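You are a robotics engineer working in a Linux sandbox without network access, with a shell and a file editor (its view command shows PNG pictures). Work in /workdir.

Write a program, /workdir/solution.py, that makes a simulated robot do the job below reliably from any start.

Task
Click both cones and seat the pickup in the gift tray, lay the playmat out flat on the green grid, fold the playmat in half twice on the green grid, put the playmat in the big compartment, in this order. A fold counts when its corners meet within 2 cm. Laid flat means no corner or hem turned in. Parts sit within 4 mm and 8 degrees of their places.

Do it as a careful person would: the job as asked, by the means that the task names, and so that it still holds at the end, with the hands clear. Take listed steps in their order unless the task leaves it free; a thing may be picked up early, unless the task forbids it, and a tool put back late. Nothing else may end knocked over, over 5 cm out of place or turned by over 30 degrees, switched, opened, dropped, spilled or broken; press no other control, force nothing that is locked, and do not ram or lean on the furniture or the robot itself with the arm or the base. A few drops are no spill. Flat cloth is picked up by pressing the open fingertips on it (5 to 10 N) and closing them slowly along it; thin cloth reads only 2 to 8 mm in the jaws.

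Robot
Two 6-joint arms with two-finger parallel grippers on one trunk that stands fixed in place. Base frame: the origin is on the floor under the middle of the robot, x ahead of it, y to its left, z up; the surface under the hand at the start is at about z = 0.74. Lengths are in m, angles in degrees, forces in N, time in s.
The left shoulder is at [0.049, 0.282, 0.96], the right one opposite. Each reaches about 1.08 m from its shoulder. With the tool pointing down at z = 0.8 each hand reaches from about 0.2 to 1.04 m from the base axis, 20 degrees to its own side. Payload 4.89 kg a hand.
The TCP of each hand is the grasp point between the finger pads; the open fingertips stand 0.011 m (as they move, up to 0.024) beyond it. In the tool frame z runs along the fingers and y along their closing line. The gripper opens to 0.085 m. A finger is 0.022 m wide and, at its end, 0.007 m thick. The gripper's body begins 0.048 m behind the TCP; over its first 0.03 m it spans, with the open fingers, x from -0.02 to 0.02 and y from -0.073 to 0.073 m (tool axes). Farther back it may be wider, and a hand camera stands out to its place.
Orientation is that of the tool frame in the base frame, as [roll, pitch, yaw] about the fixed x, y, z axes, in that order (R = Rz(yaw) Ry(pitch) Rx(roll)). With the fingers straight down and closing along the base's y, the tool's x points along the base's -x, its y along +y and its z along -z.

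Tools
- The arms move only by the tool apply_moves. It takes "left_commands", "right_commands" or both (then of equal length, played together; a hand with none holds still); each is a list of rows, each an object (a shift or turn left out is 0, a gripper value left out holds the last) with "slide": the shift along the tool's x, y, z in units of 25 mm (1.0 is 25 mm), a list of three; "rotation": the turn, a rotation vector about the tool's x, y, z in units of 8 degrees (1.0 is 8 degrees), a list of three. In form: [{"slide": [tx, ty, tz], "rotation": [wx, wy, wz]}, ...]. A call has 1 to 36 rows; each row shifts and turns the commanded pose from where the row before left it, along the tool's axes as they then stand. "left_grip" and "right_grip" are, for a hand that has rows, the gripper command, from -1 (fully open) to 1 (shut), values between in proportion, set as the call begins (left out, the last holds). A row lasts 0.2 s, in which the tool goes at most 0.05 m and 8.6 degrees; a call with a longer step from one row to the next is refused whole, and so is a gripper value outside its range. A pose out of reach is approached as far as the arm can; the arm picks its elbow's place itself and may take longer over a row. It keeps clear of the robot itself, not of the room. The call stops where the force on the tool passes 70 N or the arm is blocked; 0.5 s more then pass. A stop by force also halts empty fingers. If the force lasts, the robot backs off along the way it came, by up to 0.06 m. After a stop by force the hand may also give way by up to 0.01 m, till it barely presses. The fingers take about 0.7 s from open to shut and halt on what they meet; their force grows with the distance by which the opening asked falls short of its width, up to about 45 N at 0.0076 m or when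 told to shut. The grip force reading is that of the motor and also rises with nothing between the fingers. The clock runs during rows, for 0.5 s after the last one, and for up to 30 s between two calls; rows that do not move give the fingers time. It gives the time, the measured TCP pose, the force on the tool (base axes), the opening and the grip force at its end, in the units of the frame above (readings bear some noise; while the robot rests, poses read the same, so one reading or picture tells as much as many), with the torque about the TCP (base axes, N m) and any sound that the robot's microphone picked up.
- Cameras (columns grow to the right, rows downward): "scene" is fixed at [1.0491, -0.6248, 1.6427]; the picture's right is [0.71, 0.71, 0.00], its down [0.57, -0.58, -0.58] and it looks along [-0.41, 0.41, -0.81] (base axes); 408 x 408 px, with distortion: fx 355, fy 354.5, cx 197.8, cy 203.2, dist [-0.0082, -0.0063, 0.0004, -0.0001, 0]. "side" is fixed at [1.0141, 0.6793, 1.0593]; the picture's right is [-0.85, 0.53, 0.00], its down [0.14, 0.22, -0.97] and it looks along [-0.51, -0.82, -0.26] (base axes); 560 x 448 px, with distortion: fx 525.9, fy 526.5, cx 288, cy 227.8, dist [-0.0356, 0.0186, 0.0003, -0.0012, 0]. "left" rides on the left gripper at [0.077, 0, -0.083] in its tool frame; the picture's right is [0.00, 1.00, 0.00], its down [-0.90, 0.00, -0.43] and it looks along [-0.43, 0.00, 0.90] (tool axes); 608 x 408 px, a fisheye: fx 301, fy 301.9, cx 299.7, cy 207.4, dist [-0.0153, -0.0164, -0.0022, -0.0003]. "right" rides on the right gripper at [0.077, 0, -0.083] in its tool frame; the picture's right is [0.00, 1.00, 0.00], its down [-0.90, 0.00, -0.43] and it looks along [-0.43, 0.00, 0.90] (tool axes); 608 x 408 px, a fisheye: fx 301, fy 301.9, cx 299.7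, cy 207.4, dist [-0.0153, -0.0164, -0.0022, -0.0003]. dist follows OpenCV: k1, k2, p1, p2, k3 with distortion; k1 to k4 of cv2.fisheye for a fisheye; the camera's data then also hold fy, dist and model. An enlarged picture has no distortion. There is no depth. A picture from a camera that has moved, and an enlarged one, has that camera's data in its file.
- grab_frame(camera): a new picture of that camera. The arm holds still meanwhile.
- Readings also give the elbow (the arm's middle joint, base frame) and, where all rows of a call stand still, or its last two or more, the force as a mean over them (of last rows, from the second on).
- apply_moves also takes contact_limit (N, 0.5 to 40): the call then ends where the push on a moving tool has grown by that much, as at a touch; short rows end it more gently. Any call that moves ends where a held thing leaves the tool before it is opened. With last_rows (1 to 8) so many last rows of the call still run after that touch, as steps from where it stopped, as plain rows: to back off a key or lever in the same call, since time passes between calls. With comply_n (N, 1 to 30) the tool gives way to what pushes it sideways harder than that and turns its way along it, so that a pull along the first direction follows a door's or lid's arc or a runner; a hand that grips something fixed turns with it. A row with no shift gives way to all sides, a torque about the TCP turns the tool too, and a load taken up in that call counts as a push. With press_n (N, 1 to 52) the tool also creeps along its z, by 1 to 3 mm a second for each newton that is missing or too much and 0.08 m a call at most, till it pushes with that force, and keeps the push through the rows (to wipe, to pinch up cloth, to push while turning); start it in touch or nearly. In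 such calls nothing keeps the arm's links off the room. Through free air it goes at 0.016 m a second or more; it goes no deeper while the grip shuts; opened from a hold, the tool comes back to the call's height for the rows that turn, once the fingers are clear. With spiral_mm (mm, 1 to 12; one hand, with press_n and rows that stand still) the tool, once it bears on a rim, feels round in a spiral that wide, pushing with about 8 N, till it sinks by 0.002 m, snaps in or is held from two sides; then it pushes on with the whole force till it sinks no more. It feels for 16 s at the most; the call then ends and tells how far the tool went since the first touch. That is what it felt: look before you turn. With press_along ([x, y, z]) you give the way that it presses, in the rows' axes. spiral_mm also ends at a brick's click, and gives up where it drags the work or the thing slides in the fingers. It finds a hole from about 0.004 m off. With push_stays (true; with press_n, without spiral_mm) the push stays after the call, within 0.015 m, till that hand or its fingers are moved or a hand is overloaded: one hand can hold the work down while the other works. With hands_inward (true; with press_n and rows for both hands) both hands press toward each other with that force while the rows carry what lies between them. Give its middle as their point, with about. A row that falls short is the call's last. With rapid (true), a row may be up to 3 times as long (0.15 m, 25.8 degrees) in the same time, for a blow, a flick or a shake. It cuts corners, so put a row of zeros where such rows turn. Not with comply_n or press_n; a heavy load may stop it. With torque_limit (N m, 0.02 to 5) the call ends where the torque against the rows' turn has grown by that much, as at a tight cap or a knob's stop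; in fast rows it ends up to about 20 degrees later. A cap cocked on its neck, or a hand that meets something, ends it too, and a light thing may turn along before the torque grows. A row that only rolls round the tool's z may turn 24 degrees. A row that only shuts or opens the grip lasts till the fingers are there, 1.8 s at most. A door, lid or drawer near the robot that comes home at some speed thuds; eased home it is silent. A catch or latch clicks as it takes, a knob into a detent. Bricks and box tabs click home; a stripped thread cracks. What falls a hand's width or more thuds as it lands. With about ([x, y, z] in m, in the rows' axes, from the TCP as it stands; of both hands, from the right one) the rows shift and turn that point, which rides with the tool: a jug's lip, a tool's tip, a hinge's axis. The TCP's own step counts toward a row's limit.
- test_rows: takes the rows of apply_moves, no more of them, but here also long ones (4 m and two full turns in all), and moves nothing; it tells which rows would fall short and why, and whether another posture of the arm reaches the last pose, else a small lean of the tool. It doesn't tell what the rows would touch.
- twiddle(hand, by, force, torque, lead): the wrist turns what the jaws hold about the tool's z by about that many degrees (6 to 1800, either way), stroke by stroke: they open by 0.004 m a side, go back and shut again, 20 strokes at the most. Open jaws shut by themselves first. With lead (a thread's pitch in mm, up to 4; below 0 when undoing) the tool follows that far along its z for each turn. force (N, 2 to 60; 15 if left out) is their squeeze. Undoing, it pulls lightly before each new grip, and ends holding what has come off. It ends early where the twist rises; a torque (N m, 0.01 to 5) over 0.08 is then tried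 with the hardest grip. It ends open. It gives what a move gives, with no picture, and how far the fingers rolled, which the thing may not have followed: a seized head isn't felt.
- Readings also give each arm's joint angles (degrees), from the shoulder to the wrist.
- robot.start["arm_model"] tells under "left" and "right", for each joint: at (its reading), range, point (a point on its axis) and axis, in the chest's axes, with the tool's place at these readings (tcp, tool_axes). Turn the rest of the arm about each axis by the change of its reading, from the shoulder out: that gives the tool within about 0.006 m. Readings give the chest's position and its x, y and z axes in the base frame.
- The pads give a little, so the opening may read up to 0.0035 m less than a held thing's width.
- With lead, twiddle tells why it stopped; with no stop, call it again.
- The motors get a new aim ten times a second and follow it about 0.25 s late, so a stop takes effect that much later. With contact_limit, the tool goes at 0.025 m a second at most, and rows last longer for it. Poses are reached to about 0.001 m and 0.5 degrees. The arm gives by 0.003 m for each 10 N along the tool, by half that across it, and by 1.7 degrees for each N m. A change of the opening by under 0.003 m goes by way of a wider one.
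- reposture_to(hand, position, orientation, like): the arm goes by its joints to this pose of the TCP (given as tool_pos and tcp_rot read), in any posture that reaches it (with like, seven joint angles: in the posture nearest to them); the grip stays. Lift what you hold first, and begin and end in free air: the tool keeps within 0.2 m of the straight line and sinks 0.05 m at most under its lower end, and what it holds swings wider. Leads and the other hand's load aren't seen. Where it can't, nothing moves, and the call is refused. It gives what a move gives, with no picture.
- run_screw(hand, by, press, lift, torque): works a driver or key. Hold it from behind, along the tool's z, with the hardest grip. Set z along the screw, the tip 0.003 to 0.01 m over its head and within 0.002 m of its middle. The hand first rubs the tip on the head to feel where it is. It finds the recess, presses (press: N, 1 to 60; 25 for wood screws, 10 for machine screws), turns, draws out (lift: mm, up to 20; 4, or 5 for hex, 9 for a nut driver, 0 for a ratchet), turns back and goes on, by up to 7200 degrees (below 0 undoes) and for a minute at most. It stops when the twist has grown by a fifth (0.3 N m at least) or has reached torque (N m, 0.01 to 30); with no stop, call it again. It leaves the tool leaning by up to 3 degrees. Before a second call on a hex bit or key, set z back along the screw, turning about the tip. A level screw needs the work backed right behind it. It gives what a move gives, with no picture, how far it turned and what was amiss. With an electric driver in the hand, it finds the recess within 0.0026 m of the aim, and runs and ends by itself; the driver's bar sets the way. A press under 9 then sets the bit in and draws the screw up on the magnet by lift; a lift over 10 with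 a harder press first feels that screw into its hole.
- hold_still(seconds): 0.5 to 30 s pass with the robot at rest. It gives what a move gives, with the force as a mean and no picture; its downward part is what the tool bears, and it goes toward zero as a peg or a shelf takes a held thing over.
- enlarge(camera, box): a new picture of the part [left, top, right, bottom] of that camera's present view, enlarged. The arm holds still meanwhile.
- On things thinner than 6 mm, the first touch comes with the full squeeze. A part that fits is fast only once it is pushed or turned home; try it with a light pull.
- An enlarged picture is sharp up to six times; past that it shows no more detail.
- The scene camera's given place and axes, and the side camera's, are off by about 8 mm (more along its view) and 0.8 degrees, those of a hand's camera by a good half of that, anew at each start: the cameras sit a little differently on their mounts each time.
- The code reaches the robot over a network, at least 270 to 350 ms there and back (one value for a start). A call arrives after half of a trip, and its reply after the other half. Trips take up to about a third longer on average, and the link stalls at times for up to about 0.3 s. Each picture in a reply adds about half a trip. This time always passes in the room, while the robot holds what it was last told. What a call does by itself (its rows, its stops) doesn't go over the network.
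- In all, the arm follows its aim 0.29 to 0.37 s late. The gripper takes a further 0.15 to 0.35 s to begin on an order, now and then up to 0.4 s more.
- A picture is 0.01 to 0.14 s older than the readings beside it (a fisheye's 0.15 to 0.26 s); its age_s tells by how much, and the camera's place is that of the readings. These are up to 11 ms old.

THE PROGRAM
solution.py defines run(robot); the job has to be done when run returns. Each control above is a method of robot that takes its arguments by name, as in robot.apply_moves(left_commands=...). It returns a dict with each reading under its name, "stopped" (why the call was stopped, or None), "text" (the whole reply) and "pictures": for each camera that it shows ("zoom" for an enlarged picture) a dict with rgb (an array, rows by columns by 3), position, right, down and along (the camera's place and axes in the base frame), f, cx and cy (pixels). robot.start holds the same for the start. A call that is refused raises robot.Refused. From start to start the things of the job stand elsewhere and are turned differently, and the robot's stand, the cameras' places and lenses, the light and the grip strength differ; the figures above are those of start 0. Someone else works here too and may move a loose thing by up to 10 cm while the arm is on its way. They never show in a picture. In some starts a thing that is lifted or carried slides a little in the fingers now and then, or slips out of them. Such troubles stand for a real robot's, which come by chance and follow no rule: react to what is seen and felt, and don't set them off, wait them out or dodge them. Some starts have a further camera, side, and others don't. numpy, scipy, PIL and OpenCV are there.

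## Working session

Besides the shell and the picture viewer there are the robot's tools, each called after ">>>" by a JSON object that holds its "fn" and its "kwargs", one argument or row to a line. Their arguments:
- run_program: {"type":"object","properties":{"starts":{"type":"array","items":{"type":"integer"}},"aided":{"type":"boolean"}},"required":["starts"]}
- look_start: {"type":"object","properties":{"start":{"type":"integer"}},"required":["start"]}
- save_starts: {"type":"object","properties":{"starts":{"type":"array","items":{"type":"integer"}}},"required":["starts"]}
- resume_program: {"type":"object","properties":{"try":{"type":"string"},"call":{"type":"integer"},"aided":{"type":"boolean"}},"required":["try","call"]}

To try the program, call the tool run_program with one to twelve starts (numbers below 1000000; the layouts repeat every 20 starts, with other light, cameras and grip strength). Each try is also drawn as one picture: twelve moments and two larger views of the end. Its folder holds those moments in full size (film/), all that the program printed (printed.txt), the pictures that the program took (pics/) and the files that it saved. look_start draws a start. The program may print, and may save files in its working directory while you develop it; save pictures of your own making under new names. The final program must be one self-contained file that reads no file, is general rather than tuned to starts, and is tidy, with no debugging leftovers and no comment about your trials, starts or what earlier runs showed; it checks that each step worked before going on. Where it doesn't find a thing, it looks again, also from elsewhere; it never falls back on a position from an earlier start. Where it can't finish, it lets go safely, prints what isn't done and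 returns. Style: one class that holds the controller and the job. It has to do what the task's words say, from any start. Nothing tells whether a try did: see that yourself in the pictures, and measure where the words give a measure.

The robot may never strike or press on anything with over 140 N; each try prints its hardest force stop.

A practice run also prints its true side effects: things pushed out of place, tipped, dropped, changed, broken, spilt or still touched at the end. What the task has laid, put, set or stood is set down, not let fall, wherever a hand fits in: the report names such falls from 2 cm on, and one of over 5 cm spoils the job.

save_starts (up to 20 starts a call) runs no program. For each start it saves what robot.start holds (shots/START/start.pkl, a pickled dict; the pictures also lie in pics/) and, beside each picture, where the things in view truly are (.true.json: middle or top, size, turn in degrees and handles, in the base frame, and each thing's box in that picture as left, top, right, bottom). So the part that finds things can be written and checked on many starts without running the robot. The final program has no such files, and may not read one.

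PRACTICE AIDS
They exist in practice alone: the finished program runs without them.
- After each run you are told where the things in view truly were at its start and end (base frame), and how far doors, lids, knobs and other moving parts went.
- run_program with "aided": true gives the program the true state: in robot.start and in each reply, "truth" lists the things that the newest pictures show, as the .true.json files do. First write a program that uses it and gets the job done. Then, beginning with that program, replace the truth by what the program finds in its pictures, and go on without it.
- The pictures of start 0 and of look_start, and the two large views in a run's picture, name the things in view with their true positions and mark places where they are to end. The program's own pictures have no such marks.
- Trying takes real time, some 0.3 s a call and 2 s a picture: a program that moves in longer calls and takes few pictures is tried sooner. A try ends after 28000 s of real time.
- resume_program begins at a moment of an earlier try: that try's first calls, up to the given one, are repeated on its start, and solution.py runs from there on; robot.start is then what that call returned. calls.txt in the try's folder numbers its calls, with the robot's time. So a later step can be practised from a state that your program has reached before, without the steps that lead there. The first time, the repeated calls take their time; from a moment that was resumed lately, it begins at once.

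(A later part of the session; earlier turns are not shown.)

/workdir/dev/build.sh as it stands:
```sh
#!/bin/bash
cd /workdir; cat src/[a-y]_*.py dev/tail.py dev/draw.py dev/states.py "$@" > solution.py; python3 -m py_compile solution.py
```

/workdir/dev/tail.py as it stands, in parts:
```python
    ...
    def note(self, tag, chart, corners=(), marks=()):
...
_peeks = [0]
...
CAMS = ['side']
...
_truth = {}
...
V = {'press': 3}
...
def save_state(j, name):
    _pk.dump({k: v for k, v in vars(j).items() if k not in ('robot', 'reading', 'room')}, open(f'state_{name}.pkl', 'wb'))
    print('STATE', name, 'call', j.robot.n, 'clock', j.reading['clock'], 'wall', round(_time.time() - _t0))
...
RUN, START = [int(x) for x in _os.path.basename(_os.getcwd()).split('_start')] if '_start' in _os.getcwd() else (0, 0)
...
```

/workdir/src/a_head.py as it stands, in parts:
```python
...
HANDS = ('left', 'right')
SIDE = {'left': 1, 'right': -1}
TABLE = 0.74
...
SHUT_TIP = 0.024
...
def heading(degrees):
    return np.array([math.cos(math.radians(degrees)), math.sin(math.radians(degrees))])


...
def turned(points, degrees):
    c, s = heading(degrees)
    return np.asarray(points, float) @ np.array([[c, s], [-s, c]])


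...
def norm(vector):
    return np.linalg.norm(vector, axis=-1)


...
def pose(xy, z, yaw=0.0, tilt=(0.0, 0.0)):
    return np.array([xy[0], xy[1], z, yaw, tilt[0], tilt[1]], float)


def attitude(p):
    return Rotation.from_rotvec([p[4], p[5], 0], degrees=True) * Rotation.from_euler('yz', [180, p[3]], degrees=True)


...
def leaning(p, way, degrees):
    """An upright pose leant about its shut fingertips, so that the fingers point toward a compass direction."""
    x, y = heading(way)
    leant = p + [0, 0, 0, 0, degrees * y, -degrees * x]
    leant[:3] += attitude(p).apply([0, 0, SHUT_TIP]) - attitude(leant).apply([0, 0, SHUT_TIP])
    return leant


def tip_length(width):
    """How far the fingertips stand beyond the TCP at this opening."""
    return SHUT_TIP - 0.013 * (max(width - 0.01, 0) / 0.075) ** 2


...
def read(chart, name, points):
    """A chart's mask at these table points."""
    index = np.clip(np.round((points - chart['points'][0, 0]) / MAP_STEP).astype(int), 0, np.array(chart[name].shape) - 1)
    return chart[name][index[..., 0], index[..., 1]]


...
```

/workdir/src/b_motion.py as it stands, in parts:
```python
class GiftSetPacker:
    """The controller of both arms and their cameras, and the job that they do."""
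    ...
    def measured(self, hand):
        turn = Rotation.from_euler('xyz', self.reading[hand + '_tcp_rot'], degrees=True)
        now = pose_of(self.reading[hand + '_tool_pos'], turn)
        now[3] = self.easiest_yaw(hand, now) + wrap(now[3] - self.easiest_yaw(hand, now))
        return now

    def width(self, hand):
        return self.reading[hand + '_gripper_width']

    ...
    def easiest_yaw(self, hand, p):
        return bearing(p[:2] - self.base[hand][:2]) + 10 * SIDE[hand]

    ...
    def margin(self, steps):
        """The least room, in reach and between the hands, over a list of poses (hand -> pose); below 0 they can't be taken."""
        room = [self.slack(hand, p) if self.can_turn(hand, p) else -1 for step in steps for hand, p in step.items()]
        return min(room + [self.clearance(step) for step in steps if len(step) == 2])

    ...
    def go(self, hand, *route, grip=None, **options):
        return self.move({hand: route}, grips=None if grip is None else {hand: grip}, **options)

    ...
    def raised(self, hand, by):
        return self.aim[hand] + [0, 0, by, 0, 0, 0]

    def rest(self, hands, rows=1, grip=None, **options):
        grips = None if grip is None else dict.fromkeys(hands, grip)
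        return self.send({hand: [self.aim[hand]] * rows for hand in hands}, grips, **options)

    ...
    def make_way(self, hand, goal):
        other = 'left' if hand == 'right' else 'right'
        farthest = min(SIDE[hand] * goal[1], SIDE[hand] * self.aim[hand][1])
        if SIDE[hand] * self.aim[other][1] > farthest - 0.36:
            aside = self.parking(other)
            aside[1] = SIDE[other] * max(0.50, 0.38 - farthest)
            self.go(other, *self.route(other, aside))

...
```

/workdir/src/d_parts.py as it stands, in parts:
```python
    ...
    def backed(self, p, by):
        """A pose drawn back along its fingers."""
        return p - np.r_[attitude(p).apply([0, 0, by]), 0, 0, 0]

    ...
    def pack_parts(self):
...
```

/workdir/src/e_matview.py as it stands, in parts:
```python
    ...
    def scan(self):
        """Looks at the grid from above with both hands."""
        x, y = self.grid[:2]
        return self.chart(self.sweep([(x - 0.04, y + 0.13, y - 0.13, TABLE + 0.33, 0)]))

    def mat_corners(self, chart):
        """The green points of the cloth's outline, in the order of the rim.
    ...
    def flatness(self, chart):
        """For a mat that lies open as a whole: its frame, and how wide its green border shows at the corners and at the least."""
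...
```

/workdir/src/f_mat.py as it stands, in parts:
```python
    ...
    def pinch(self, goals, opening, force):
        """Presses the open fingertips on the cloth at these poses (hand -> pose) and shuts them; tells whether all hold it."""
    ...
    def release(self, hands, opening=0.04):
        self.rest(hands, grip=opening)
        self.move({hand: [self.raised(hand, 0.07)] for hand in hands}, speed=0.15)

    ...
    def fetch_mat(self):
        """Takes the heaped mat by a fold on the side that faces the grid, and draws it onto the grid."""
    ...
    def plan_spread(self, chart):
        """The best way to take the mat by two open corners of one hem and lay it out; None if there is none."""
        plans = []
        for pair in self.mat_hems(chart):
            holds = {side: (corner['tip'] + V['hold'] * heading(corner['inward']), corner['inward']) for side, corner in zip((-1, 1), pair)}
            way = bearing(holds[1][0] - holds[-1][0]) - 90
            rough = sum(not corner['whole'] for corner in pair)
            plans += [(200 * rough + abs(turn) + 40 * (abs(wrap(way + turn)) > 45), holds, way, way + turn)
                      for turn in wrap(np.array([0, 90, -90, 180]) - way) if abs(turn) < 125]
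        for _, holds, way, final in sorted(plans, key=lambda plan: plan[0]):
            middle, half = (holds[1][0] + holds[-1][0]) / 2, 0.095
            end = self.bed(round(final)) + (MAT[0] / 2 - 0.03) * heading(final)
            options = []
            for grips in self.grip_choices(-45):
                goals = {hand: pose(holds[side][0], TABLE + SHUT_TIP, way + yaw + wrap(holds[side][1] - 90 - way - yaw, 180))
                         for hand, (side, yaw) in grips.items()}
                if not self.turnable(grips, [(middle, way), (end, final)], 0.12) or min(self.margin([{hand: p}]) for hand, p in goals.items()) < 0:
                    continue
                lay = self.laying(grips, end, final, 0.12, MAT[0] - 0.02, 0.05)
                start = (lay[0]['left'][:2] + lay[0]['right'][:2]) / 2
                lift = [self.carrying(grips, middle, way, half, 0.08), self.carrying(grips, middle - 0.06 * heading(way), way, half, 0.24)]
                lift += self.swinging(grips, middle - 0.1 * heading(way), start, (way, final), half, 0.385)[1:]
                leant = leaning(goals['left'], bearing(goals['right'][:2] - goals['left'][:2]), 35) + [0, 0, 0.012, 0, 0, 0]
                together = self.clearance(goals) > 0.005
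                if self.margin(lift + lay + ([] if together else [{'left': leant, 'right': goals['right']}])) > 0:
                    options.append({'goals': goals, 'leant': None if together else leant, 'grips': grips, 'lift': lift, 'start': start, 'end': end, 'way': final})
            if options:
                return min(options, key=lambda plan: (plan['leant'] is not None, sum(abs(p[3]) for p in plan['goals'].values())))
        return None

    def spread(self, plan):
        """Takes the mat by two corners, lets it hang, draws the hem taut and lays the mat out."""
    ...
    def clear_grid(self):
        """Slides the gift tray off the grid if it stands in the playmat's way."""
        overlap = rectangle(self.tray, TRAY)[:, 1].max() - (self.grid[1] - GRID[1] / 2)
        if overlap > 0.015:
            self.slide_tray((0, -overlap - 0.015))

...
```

```bash
cd /workdir && python3 - <<'E'
p='src/f_mat.py'; s=open(p).read()
s=s.replace("            rough = sum(not corner['whole'] for corner in pair)\n","            rough = sum(0.5 * (not corner['whole']) + max(0.05 - read(chart, 'border', corner['tip']), 0) / 0.02 for corner in pair)\n")
open(p,'w').write(s)
E
cat >> dev/tail.py <<'E'

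def closeup(j, name, point, half=45, cam='side'):
    c = CAM0[cam]
    d = np.asarray(point, float) - c['position']
    u, v = c['cx'] + c['f'] * (d @ c['right']) / (d @ c['along']), c['cy'] + c['f'] * (d @ c['down']) / (d @ c['along'])
    h, w = c['rgb'].shape[:2]
    u, v = np.clip(u, half, w - half), np.clip(v, half, h - half)
    _peeks[0] += 1
    rep = j.robot.enlarge(camera=cam, box=[int(u - half), int(v - half), int(u + half), int(v + half)])
    cv2.imwrite(f'x_{_peeks[0]:02d}_{name}.png', rep['pictures']['zoom']['rgb'][..., ::-1])
    return np.array(_truth['playmat']['own_corners']) if 'playmat' in _truth else None
CAM0 = {}
def fingertips(j, h):
    p = j.measured(h)
    return p[:3] + attitude(p).apply([0, 0, tip_length(j.width(h))])
E
cat > dev/e28.py <<'E'
def hook(j, tip, inward, kind, opening, lean, comb, tag):
    depth = opening / 2 - 0.001
    way = inward
    if kind == 'edge':
        way = inward + 45
        at = tip + depth * heading(way) + 0.022 * heading(way - 90)
    else:
        at = tip + depth * heading(way)
    D = 0.17
    options = []
    for hand in HANDS:
        for yaw in (way + 90 + k * 180 for k in range(-3, 4)):
            def P(s, h, L):
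                return leaning(pose(at + s * heading(way), TABLE + SHUT_TIP + h, yaw), way + 180, L)
            end = D - 2 * opening + 0.02
            hend = 0.007 + 0.012 * math.sin(math.radians(lean))
            steps = [P(0, 0, 0), P(0.01, 0.025, 0), P(end * 0.5, 0.06, lean / 2), P(end * 0.9, 0.03, lean), P(end, hend, lean)]
            m = j.margin([{hand: p} for p in steps])
            options.append((min(m, 0.03), -abs(yaw - j.easiest_yaw(hand, steps[0])) + 300 * SIDE[hand] * tip[1], len(options), hand, steps))
    m, _, _, hand, steps = max(options)
    if m < 0:
        print(tag, 'out of reach'); return
    c0 = np.array(_truth['playmat']['own_corners']); k = int(norm(c0[:, :2] - tip).argmin())
    j.make_way(hand, steps[0])
    if not j.pinch({hand: steps[0]}, opening, 7):
        print('RESULT', tag, 'no hold'); j.release([hand]); return
    j.go(hand, *steps[1:], speed=0.1, settle=2)
    ft = fingertips(j, hand)
    def rel(name):
        c = closeup(j, f'{tag}_{name}', ft + [0, 0, 0.015])[k]
        return (np.r_[turned(c[:2] - ft[:2], -way), c[2] - TABLE] * 1000).round().astype(int).tolist()
    held = rel('held')
    j.rest([hand], grip=0.016 if lean else 0.03)
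    opened = rel('open')
    if comb:
        low = pose(ft[:2], TABLE + tip_length(0.016 if lean else 0.03) + comb, steps[-1][3])
        j.go(hand, low + np.r_[0.01 * heading(way), 0, 0, 0, 0], low + np.r_[0.06 * heading(way), 0, 0, 0, 0], speed=0.05)
        j.go(hand, j.raised(hand, 0.07), speed=0.15)
    else:
        j.go(hand, j.backed(j.aim[hand], 0.07), speed=0.1)
    print('RESULT', tag, 'ABCD'[k], kind, opening, 'lean', lean, 'comb', comb, 'held', held, 'open', opened, 'end', rel('end'), 'seen tip err', ((tip - c0[k, :2]) * 1000).round())

TESTS = [('diag', 0.04, 0, 0), ('diag', 0.04, 0, 0.005), ('diag', 0.04, 45, 0), ('diag', 0.04, 45, 0.005),
         ('edge', 0.04, 0, 0.005), ('edge', 0.04, 45, 0), ('diag', 0.032, 45, 0), ('diag', 0.032, 0, 0.005)]

@logged
def run(robot):
    global CAMS, PEEK
    PEEK = False
    CAM0.update(robot.start['pictures'])
    n = ORDER.index(START)
    V.update(press=5, lean=30, opening=0.04, hold=0.027)
    j = GiftSetPacker(robot)
    j.pack_parts()
    save_state(j, 'rigid')
    j.home = j.tray.copy()
    j.clear_grid()
    j.fetch_mat()
    save_state(j, 'towed')
    for k in range(3):
        ch = j.scan()
        j.note('scan', ch, j.mat_corners(ch))
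        save_state(j, f'scan{k}')
        flat = j.flatness(ch)
        if flat: break
        plan = j.plan_spread(ch)
        if plan is None or k == 2: return
        j.spread(plan)
    frame, tips, borders, least = flat
    for k, tip in enumerate(tips):
        if borders[k] > 0.043:
            hook(j, tip, frame[2] + 45 + 90 * k, *TESTS[(4 * n + k + n // 2) % 8], f'h{k}')
    j.note('end', j.scan())
ORDER = [20, 22, 23, 24, 26, 27, 28, 29, 33, 36, 38, 39]
E
dev/build.sh dev/e28.py
```

```text
(no output)
```

>>> {"fn": "run_program", "kwargs": {
  "starts": [20,22,23,24,26,27,28,29,33,36,38,39],
  "aided": true
}}

```text
start 20: the program ran to its end; ended at 328 s after 158 calls; force stops 0; side effects: none; picture: runs/034_start20/film.png
truly, at the start (base frame, m): gift tray middle [0.636, -0.456, 0.76], turned -161.0 degrees; mini pickup middle [0.458, 0.245, 0.753], turned -110.0 degrees; traffic cone middle [0.635, -0.048, 0.76], turned 138.0 degrees; traffic cone middle [0.498, 0.142, 0.76], turned -6.0 degrees; playmat middle [0.842, 0.239, 0.76], its own corners [[0.79, 0.345, 0.745], [0.774, 0.167, 0.746], [0.895, 0.133, 0.778], [0.919, 0.321, 0.745]], 29% lying open; green grid top [0.6, -0.09, 0.74], turned 90.0 degrees; big compartment top [0.648, -0.492, 0.744], turned -161.0 degrees; toy tray middle [0.559, 0.29, 0.746], turned -81.0 degrees; mat tray middle [0.841, 0.243, 0.757], turned -101.0 degrees; red plug middle [0.545, 0.483, 0.746], turned 0.0 degrees
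truly, at the end (base frame, m): gift tray middle [0.634, -0.52, 0.76], turned -161.0 degrees; mini pickup middle [0.597, -0.414, 0.775], turned -161.0 degrees; traffic cone middle [0.523, -0.439, 0.79], turned 138.0 degrees; traffic cone middle [0.67, -0.387, 0.79], turned -8.0 degrees; playmat middle [0.623, -0.1, 0.746], its own corners [[0.721, -0.063, 0.742], [0.575, -0.089, 0.742], [0.547, -0.134, 0.758], [0.68, -0.116, 0.751]], 59% lying open; green grid top [0.6, -0.09, 0.74], turned 90.0 degrees; big compartment top [0.647, -0.556, 0.744], turned -161.0 degrees; toy tray middle [0.559, 0.29, 0.746], turned -81.0 degrees
truly, parts that move: supply switch turns from -12 (shut) to 12 (open) degrees: -12 at the start, -12 to -12 on the way, -12 at the end

start 22: the program ran to its end; ended at 331 s after 145 calls; force stops 0; side effects: none; picture: runs/034_start22/film.png
truly, at the start (base frame, m): gift tray middle [0.624, -0.431, 0.76], turned -109.0 degrees; mini pickup middle [0.47, 0.164, 0.753], turned -56.0 degrees; traffic cone middle [0.464, 0.362, 0.76], turned -154.0 degrees; traffic cone middle [0.427, -0.098, 0.76], turned -95.0 degrees; playmat middle [0.832, 0.215, 0.76], its own corners [[0.763, 0.311, 0.745], [0.777, 0.132, 0.746], [0.902, 0.119, 0.778], [0.894, 0.308, 0.745]], 29% lying open; green grid top [0.6, -0.09, 0.74], turned 90.0 degrees; big compartment top [0.661, -0.444, 0.744], turned -109.0 degrees; toy tray middle [0.565, 0.162, 0.746], turned -90.0 degrees; mat tray middle [0.831, 0.218, 0.757], turned -91.0 degrees
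truly, at the end (base frame, m): gift tray middle [0.623, -0.5, 0.76], turned -108.0 degrees; mini pickup middle [0.515, -0.464, 0.775], turned -110.0 degrees; traffic cone middle [0.49, -0.538, 0.79], turned -154.0 degrees; traffic cone middle [0.54, -0.39, 0.79], turned -117.0 degrees; playmat middle [0.622, 0.032, 0.755], its own corners [[0.541, 0.055, 0.741], [0.7, -0.017, 0.741], [0.758, -0.016, 0.742], [0.48, 0.024, 0.741]], 26% lying open; green grid top [0.6, -0.09, 0.74], turned 90.0 degrees; big compartment top [0.66, -0.512, 0.744], turned -108.0 degrees; toy tray middle [0.577, 0.18, 0.746], turned -88.0 degrees
truly, parts that move: supply switch turns from -12 (shut) to 12 (open) degrees: -12 at the start, -12 to -12 on the way, -12 at the end

start 23: the program ran to its end; ended at 210 s after 103 calls; force stops 0; side effects: none; picture: runs/034_start23/film.png
truly, at the start (base frame, m): gift tray middle [0.718, -0.3, 0.76], turned 165.0 degrees; mini pickup middle [0.546, 0.255, 0.753], turned -139.0 degrees; traffic cone middle [0.531, -0.047, 0.76], turned 118.0 degrees; traffic cone middle [0.669, 0.029, 0.76], turned -146.0 degrees; playmat middle [0.834, 0.337, 0.76], its own corners [[0.755, 0.424, 0.745], [0.788, 0.248, 0.746], [0.914, 0.249, 0.778], [0.885, 0.436, 0.745]], 29% lying open; green grid top [0.7, 0.01, 0.74], turned 90.0 degrees; big compartment top [0.708, -0.337, 0.744], turned 165.0 degrees; toy tray middle [0.642, 0.395, 0.746], turned -89.0 degrees
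truly, at the end (base frame, m): gift tray middle [0.718, -0.418, 0.76], turned 164.0 degrees; mini pickup middle [0.749, -0.308, 0.775], turned 165.0 degrees; traffic cone middle [0.673, -0.287, 0.79], turned 117.0 degrees; traffic cone middle [0.824, -0.329, 0.79], turned -145.0 degrees; playmat middle [0.644, 0.013, 0.75], its own corners [[0.754, -0.004, 0.743], [0.539, 0.04, 0.757], [0.624, 0.042, 0.742], [0.526, -0.047, 0.763]], 33% lying open; green grid top [0.7, 0.01, 0.74], turned 90.0 degrees; big compartment top [0.708, -0.455, 0.744], turned 164.0 degrees; mat tray middle [0.833, 0.334, 0.757], turned -85.0 degrees; toy tray middle [0.642, 0.395, 0.746], turned -89.0 degrees
truly, parts that move: supply switch turns from -12 (shut) to 12 (open) degrees: -12 at the start, -12 to -12 on the way, -12 at the end

start 24: the program ran to its end; ended at 362 s after 181 calls; force stops 1, the hardest at 70 N; side effects: none; picture: runs/034_start24/film.png
truly, at the start (base frame, m): gift tray middle [0.599, -0.481, 0.76], turned -149.0 degrees; mini pickup middle [0.625, 0.15, 0.753], turned -100.0 degrees; traffic cone middle [0.472, 0.492, 0.76], turned 62.0 degrees; traffic cone middle [0.623, 0.017, 0.76], turned -91.0 degrees; playmat middle [0.78, 0.327, 0.76], its own corners [[0.709, 0.421, 0.745], [0.726, 0.243, 0.746], [0.852, 0.232, 0.778], [0.84, 0.421, 0.745]], 29% lying open; green grid top [0.6, 0.01, 0.74], turned 90.0 degrees; big compartment top [0.619, -0.514, 0.744], turned -149.0 degrees; mat tray middle [0.779, 0.33, 0.757], turned -90.0 degrees; toy tray middle [0.507, 0.379, 0.746], turned -70.0 degrees; supply switch middle [0.741, 0.67, 0.815], turned to -12.0 degrees (shut -12.0, open 12.0); red plug middle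 [0.545, 0.582, 0.746], turned 0.0 degrees; green plug middle [0.595, 0.607, 0.746], turned 0.0 degrees; yellow plug middle [0.445, 0.577, 0.746], turned 0.0 degrees; black plug middle [0.495, 0.625, 0.746], turned 0.0 degrees
truly, at the end (base frame, m): gift tray middle [0.599, -0.481, 0.76], turned -149.0 degrees; mini pickup middle [0.541, -0.383, 0.775], turned -149.0 degrees; traffic cone middle [0.473, -0.424, 0.79], turned 137.0 degrees; traffic cone middle [0.607, -0.343, 0.79], turned -97.0 degrees; playmat middle [0.656, 0.027, 0.744], its own corners [[0.841, 0.15, 0.741], [0.515, 0.156, 0.755], [0.492, 0.015, 0.746], [0.697, -0.017, 0.758]], 70% lying open; green grid top [0.6, 0.01, 0.74], turned 90.0 degrees; big compartment top [0.619, -0.514, 0.744], turned -149.0 degrees; toy tray middle [0.507, 0.379, 0.746], turned -70.0 degrees; mat tray middle [0.779, 0.33, 0.757], turned -90.0 degrees
truly, parts that move: supply switch turns from -12 (shut) to 12 (open) degrees: -12 at the start, -12 to -12 on the way, -12 at the end

start 26: the program ran to its end; ended at 297 s after 147 calls; force stops 0; side effects: none; picture: runs/034_start26/film.png
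truly, at the start (base frame, m): gift tray middle [0.682, -0.251, 0.76], turned -31.0 degrees; mini pickup middle [0.471, 0.204, 0.753], turned -97.0 degrees; traffic cone middle [0.629, -0.016, 0.76], turned -57.0 degrees; traffic cone middle [0.513, 0.023, 0.76], turned 76.0 degrees; playmat middle [0.857, 0.272, 0.76], its own corners [[0.796, 0.373, 0.745], [0.795, 0.194, 0.746], [0.919, 0.17, 0.778], [0.926, 0.36, 0.745]], 29% lying open; green grid top [0.65, -0.04, 0.74], turned 90.0 degrees; big compartment top [0.702, -0.218, 0.744], turned -31.0 degrees; toy tray middle [0.601, 0.331, 0.746], turned -78.0 degrees; mat tray middle [0.856, 0.275, 0.757], turned -96.0 degrees; red plug middle [0.595, 0.532, 0.746], turned 0.0 degrees; yellow plug middle [0.495, 0.527, 0.746], turned 0.0 degrees; green plug middle [0.645, 0.557, 0.746], turned 0.0 degrees; black plug middle [0.545, 0.575, 0.746], turned 0.0 degrees
truly, at the end (base frame, m): gift tray middle [0.683, -0.479, 0.76], turned -31.0 degrees; mini pickup middle [0.625, -0.575, 0.775], turned -31.0 degrees; traffic cone middle [0.558, -0.537, 0.79], turned -58.0 degrees; traffic cone middle [0.692, -0.617, 0.79], turned 76.0 degrees; playmat middle [0.665, -0.064, 0.747], its own corners [[0.835, -0.09, 0.741], [0.592, 0.062, 0.743], [0.592, -0.077, 0.758], [0.711, -0.109, 0.756]], 59% lying open; green grid top [0.65, -0.04, 0.74], turned 90.0 degrees; big compartment top [0.703, -0.446, 0.744], turned -31.0 degrees; toy tray middle [0.601, 0.331, 0.746], turned -78.0 degrees; mat tray middle [0.856, 0.275, 0.757], turned -96.0 degrees
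truly, parts that move: supply switch turns from -12 (shut) to 12 (open) degrees: -12 at the start, -12 to -12 on the way, -12 at the end

start 27: the program ran to its end; ended at 368 s after 177 calls; force stops 0; side effects: play mat is still touched; picture: runs/034_start27/film.png
truly, at the start (base frame, m): gift tray middle [0.651, -0.385, 0.76], turned 20.0 degrees; mini pickup middle [0.582, -0.022, 0.753], turned -90.0 degrees; traffic cone middle [0.669, -0.146, 0.76], turned -173.0 degrees; traffic cone middle [0.611, -0.144, 0.76], turned -142.0 degrees; playmat middle [0.863, 0.142, 0.76], its own corners [[0.829, 0.255, 0.745], [0.784, 0.082, 0.746], [0.898, 0.028, 0.778], [0.952, 0.21, 0.745]], 29% lying open; green grid top [0.65, -0.14, 0.74], turned 90.0 degrees; big compartment top [0.638, -0.349, 0.744], turned 20.0 degrees; toy tray middle [0.64, 0.241, 0.746], turned -86.0 degrees; red plug middle [0.595, 0.433, 0.746], turned 0.0 degrees; mat tray middle [0.863, 0.145, 0.757], turned -110.0 degrees; green plug middle [0.645, 0.458, 0.746], turned 0.0 degrees; yellow plug middle [0.495, 0.428, 0.746], turned 0.0 degrees; black plug middle [0.545, 0.475, 0.746], turned 0.0 degrees; supply switch middle [0.79, 0.52, 0.815], turned to -12.0 degrees (shut -12.0, open 12.0)
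truly, at the end (base frame, m): gift tray middle [0.651, -0.573, 0.76], turned 21.0 degrees; mini pickup middle [0.691, -0.68, 0.775], turned 21.0 degrees; traffic cone middle [0.618, -0.707, 0.79], turned -171.0 degrees; traffic cone middle [0.764, -0.652, 0.79], turned -141.0 degrees; playmat middle [0.628, -0.305, 0.841], its own corners [[0.615, -0.386, 0.746], [0.596, -0.33, 1.065], [0.629, -0.347, 0.774], [0.656, -0.251, 0.745]], 18% lying open; green grid top [0.65, -0.14, 0.74], turned 90.0 degrees; big compartment top [0.637, -0.537, 0.744], turned 21.0 degrees; toy tray middle [0.64, 0.241, 0.746], turned -86.0 degrees; mat tray middle [0.861, 0.139, 0.757], turned -110.0 degrees
truly, parts that move: supply switch turns from -12 (shut) to 12 (open) degrees: -12 at the start, -12 to -12 on the way, -12 at the end

start 28: the program ran to its end; ended at 241 s after 120 calls; force stops 0; side effects: none; picture: runs/034_start28/film.png
truly, at the start (base frame, m): gift tray middle [0.597, -0.21, 0.76], turned -105.0 degrees; mini pickup middle [0.534, 0.012, 0.753], turned 41.0 degrees; traffic cone middle [0.488, 0.31, 0.76], turned -104.0 degrees; traffic cone middle [0.542, 0.101, 0.76], turned 13.0 degrees; playmat middle [0.819, 0.234, 0.76], its own corners [[0.737, 0.319, 0.745], [0.777, 0.145, 0.746], [0.902, 0.149, 0.778], [0.867, 0.335, 0.745]], 29% lying open; green grid top [0.6, -0.09, 0.74], turned 90.0 degrees; big compartment top [0.634, -0.22, 0.744], turned -105.0 degrees; supply switch middle [0.74, 0.57, 0.815], turned to -12.0 degrees (shut -12.0, open 12.0); green plug middle [0.595, 0.508, 0.746], turned 0.0 degrees; red plug middle [0.545, 0.483, 0.746], turned 0.0 degrees; toy tray middle [0.593, 0.247, 0.746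], turned -90.0 degrees; black plug middle [0.495, 0.525, 0.746], turned 0.0 degrees; mat tray middle [0.818, 0.237, 0.757], turned -83.0 degrees; yellow plug middle [0.445, 0.478, 0.746], turned 0.0 degrees
truly, at the end (base frame, m): gift tray middle [0.598, -0.49, 0.76], turned -105.0 degrees; mini pickup middle [0.489, -0.461, 0.775], turned -106.0 degrees; traffic cone middle [0.468, -0.536, 0.79], turned -105.0 degrees; traffic cone middle [0.509, -0.385, 0.79], turned 4.0 degrees; playmat middle [0.538, -0.085, 0.748], its own corners [[0.608, -0.016, 0.745], [0.452, -0.102, 0.751], [0.531, -0.028, 0.743], [0.408, -0.127, 0.765]], 32% lying open; green grid top [0.6, -0.09, 0.74], turned 90.0 degrees; big compartment top [0.636, -0.5, 0.744], turned -105.0 degrees; toy tray middle [0.593, 0.247, 0.746], turned -90.0 degrees
truly, parts that move: supply switch turns from -12 (shut) to 12 (open) degrees: -12 at the start, -12 to -12 on the way, -12 at the end

start 29: the program ran to its end; ended at 309 s after 131 calls; force stops 0; side effects: none; picture: runs/034_start29/film.png
truly, at the start (base frame, m): gift tray middle [0.599, -0.516, 0.76], turned -143.0 degrees; mini pickup middle [0.507, 0.151, 0.753], turned 2.0 degrees; traffic cone middle [0.423, -0.006, 0.76], turned -140.0 degrees; traffic cone middle [0.424, 0.362, 0.76], turned -148.0 degrees; playmat middle [0.782, 0.261, 0.76], its own corners [[0.674, 0.309, 0.745], [0.775, 0.162, 0.746], [0.89, 0.212, 0.778], [0.789, 0.372, 0.745]], 29% lying open; green grid top [0.55, -0.04, 0.74], turned 90.0 degrees; big compartment top [0.622, -0.546, 0.744], turned -143.0 degrees; toy tray middle [0.524, 0.281, 0.746], turned -99.0 degrees; mat tray middle [0.779, 0.263, 0.757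], turned -61.0 degrees; red plug middle [0.495, 0.532, 0.746], turned 0.0 degrees; green plug middle [0.545, 0.557, 0.746], turned 0.0 degrees; yellow plug middle [0.395, 0.527, 0.746], turned 0.0 degrees; supply switch middle [0.691, 0.62, 0.815], turned to -12.0 degrees (shut -12.0, open 12.0)
truly, at the end (base frame, m): gift tray middle [0.597, -0.516, 0.76], turned -143.0 degrees; mini pickup middle [0.528, -0.427, 0.775], turned -144.0 degrees; traffic cone middle [0.591, -0.378, 0.79], turned -139.0 degrees; traffic cone middle [0.466, -0.471, 0.79], turned -135.0 degrees; playmat middle [0.534, -0.046, 0.748], its own corners [[0.579, 0.155, 0.743], [0.343, -0.087, 0.746], [0.565, -0.176, 0.742], [0.666, -0.04, 0.741]], 66% lying open; green grid top [0.55, -0.04, 0.74], turned 90.0 degrees; big compartment top [0.62, -0.547, 0.744], turned -143.0 degrees; toy tray middle [0.524, 0.277, 0.746], turned -99.0 degrees
truly, parts that move: supply switch turns from -12 (shut) to 12 (open) degrees: -12 at the start, -12 to -12 on the way, -12 at the end

start 33: the program ran to its end; ended at 228 s after 109 calls; force stops 0; side effects: none; picture: runs/034_start33/film.png
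truly, at the start (base frame, m): gift tray middle [0.678, -0.476, 0.76], turned -108.0 degrees; mini pickup middle [0.532, 0.322, 0.753], turned -39.0 degrees; traffic cone middle [0.452, -0.113, 0.76], turned 28.0 degrees; traffic cone middle [0.642, -0.023, 0.76], turned 37.0 degrees; playmat middle [0.749, 0.145, 0.76], its own corners [[0.692, 0.248, 0.745], [0.683, 0.07, 0.746], [0.805, 0.04, 0.778], [0.822, 0.229, 0.745]], 28% lying open; green grid top [0.6, -0.14, 0.74], turned 90.0 degrees; big compartment top [0.715, -0.488, 0.744], turned -108.0 degrees; mat tray middle [0.748, 0.148, 0.757], turned -99.0 degrees; toy tray middle [0.544, 0.162, 0.746], turned -87.0 degrees; supply switch middle [0.741, 0.52, 0.815], turned to -12.0 degrees (shut -12.0, open 12.0); red plug middle [0.545, 0.432, 0.746], turned 0.0 degrees; green plug middle [0.595, 0.457, 0.746], turned 0.0 degrees; yellow plug middle [0.445, 0.427, 0.746], turned 0.0 degrees; black plug middle [0.495, 0.475, 0.746], turned 0.0 degrees
truly, at the end (base frame, m): gift tray middle [0.679, -0.545, 0.76], turned -108.0 degrees; mini pickup middle [0.571, -0.508, 0.777], turned -107.0 degrees; traffic cone middle [0.547, -0.584, 0.79], turned 28.0 degrees; traffic cone middle [0.594, -0.436, 0.79], turned 38.0 degrees; playmat middle [0.581, -0.08, 0.747], its own corners [[0.779, -0.109, 0.741], [0.426, -0.044, 0.743], [0.385, -0.038, 0.747], [0.67, -0.085, 0.741]], 39% lying open; green grid top [0.6, -0.14, 0.74], turned 90.0 degrees; big compartment top [0.716, -0.556, 0.744], turned -108.0 degrees; toy tray middle [0.544, 0.162, 0.746], turned -87.0 degrees; mat tray middle [0.748, 0.145, 0.757], turned -98.0 degrees
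truly, parts that move: supply switch turns from -12 (shut) to 12 (open) degrees: -12 at the start, -12 to -12 on the way, -12 at the end

start 36: the program ran to its end; ended at 228 s after 106 calls; force stops 0; side effects: none; picture: runs/034_start36/film.png
truly, at the start (base frame, m): gift tray middle [0.657, -0.196, 0.76], turned -171.0 degrees; mini pickup middle [0.496, 0.271, 0.753], turned -15.0 degrees; traffic cone middle [0.673, 0.199, 0.76], turned 109.0 degrees; traffic cone middle [0.483, -0.048, 0.76], turned 108.0 degrees; playmat middle [0.888, 0.286, 0.76], its own corners [[0.792, 0.355, 0.745], [0.861, 0.19, 0.746], [0.984, 0.216, 0.778], [0.918, 0.393, 0.745]], 29% lying open; green grid top [0.65, 0.01, 0.74], turned 90.0 degrees; big compartment top [0.663, -0.234, 0.744], turned -171.0 degrees; toy tray middle [0.628, 0.345, 0.746], turned -81.0 degrees; yellow plug middle [0.495, 0.577, 0.746], turned 0.0 degrees; red plug middle [0.595, 0.582, 0.746], turned 0.0 degrees; black plug middle [0.545, 0.625, 0.746], turned 0.0 degrees; green plug middle [0.645, 0.607, 0.746], turned 0.0 degrees
truly, at the end (base frame, m): gift tray middle [0.661, -0.412, 0.76], turned -171.0 degrees; mini pickup middle [0.643, -0.299, 0.775], turned -172.0 degrees; traffic cone middle [0.566, -0.311, 0.79], turned 118.0 degrees; traffic cone middle [0.721, -0.287, 0.79], turned 108.0 degrees; playmat middle [0.591, -0.013, 0.754], its own corners [[0.685, -0.012, 0.743], [0.611, -0.011, 0.741], [0.595, -0.045, 0.743], [0.485, -0.026, 0.774]], 29% lying open; green grid top [0.65, 0.01, 0.74], turned 90.0 degrees; big compartment top [0.667, -0.45, 0.744], turned -171.0 degrees; toy tray middle [0.628, 0.345, 0.746], turned -81.0 degrees
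truly, parts that move: supply switch turns from -12 (shut) to 12 (open) degrees: -12 at the start, -12 to -12 on the way, -12 at the end

start 38: the program ran to its end; ended at 375 s after 176 calls; force stops 1, the hardest at 70 N; side effects: play mat is still touched; picture: runs/034_start38/film.png
truly, at the start (base frame, m): gift tray middle [0.571, -0.51, 0.76], turned -77.0 degrees; mini pickup middle [0.542, -0.018, 0.753], turned -29.0 degrees; traffic cone middle [0.418, -0.051, 0.76], turned -96.0 degrees; traffic cone middle [0.475, 0.314, 0.764], turned -24.0 degrees; playmat middle [0.719, 0.188, 0.76], its own corners [[0.628, 0.263, 0.745], [0.687, 0.094, 0.746], [0.811, 0.113, 0.778], [0.755, 0.294, 0.745]], 29% lying open; green grid top [0.55, -0.09, 0.74], turned 90.0 degrees; big compartment top [0.608, -0.501, 0.744], turned -77.0 degrees; mat tray middle [0.717, 0.191, 0.757], turned -76.0 degrees; toy tray middle [0.498, 0.282, 0.746], turned -74.0 degrees; red plug middle [0.495, 0.483, 0.746], turned 0.0 degrees; green plug middle [0.545, 0.508, 0.746], turned 0.0 degrees; supply switch middle [0.69, 0.57, 0.815], turned to -12.0 degrees (shut -12.0, open 12.0)
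truly, at the end (base frame, m): gift tray middle [0.57, -0.509, 0.76], turned -77.0 degrees; mini pickup middle [0.459, -0.535, 0.775], turned -77.0 degrees; traffic cone middle [0.477, -0.611, 0.79], turned -96.0 degrees; traffic cone middle [0.441, -0.459, 0.79], turned 18.0 degrees; playmat middle [0.529, 0.114, 0.867], its own corners [[0.519, 0.118, 1.076], [0.476, 0.098, 0.783], [0.504, 0.24, 0.745], [0.536, 0.147, 0.799]], 16% lying open; green grid top [0.55, -0.09, 0.74], turned 90.0 degrees; big compartment top [0.607, -0.5, 0.744], turned -77.0 degrees; toy tray middle [0.498, 0.282, 0.746], turned -74.0 degrees; mat tray middle [0.717, 0.191, 0.757], turned -76.0 degrees
truly, parts that move: supply switch turns from -12 (shut) to 12 (open) degrees: -12 at the start, -12 to -12 on the way, -12 at the end

start 39: the program ran to its end; ended at 367 s after 227 calls; force stops 0; side effects: none; picture: runs/034_start39/film.png
truly, at the start (base frame, m): gift tray middle [0.73, -0.484, 0.76], turned -173.0 degrees; mini pickup middle [0.669, 0.293, 0.757], turned -95.0 degrees; traffic cone middle [0.67, 0.211, 0.764], turned -77.0 degrees; traffic cone middle [0.578, 0.064, 0.76], turned -94.0 degrees; playmat middle [0.887, 0.205, 0.76], its own corners [[0.864, 0.321, 0.745], [0.802, 0.153, 0.746], [0.91, 0.089, 0.778], [0.981, 0.264, 0.745]], 29% lying open; green grid top [0.7, -0.09, 0.74], turned 90.0 degrees; big compartment top [0.734, -0.523, 0.744], turned -173.0 degrees; toy tray middle [0.673, 0.295, 0.746], turned -80.0 degrees
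truly, at the end (base frame, m): gift tray middle [0.731, -0.486, 0.76], turned -173.0 degrees; mini pickup middle [0.713, -0.302, 0.753], turned -175.0 degrees; traffic cone middle [0.639, -0.383, 0.79], turned -93.0 degrees; traffic cone middle [0.794, -0.364, 0.79], turned -98.0 degrees; playmat middle [0.887, 0.205, 0.76], its own corners [[0.864, 0.321, 0.745], [0.802, 0.153, 0.746], [0.91, 0.089, 0.778], [0.981, 0.264, 0.745]], 29% lying open; green grid top [0.7, -0.09, 0.74], turned 90.0 degrees; big compartment top [0.735, -0.524, 0.744], turned -173.0 degrees; toy tray middle [0.673, 0.295, 0.746], turned -80.0 degrees; mat tray middle [0.887, 0.208, 0.757], turned -116.0 degrees
truly, parts that move: supply switch turns from -12 (shut) to 12 (open) degrees: -12 at the start, -12 to -12 on the way, -12 at the end
EXC RuntimeError: the pickup could not be put in its place
```

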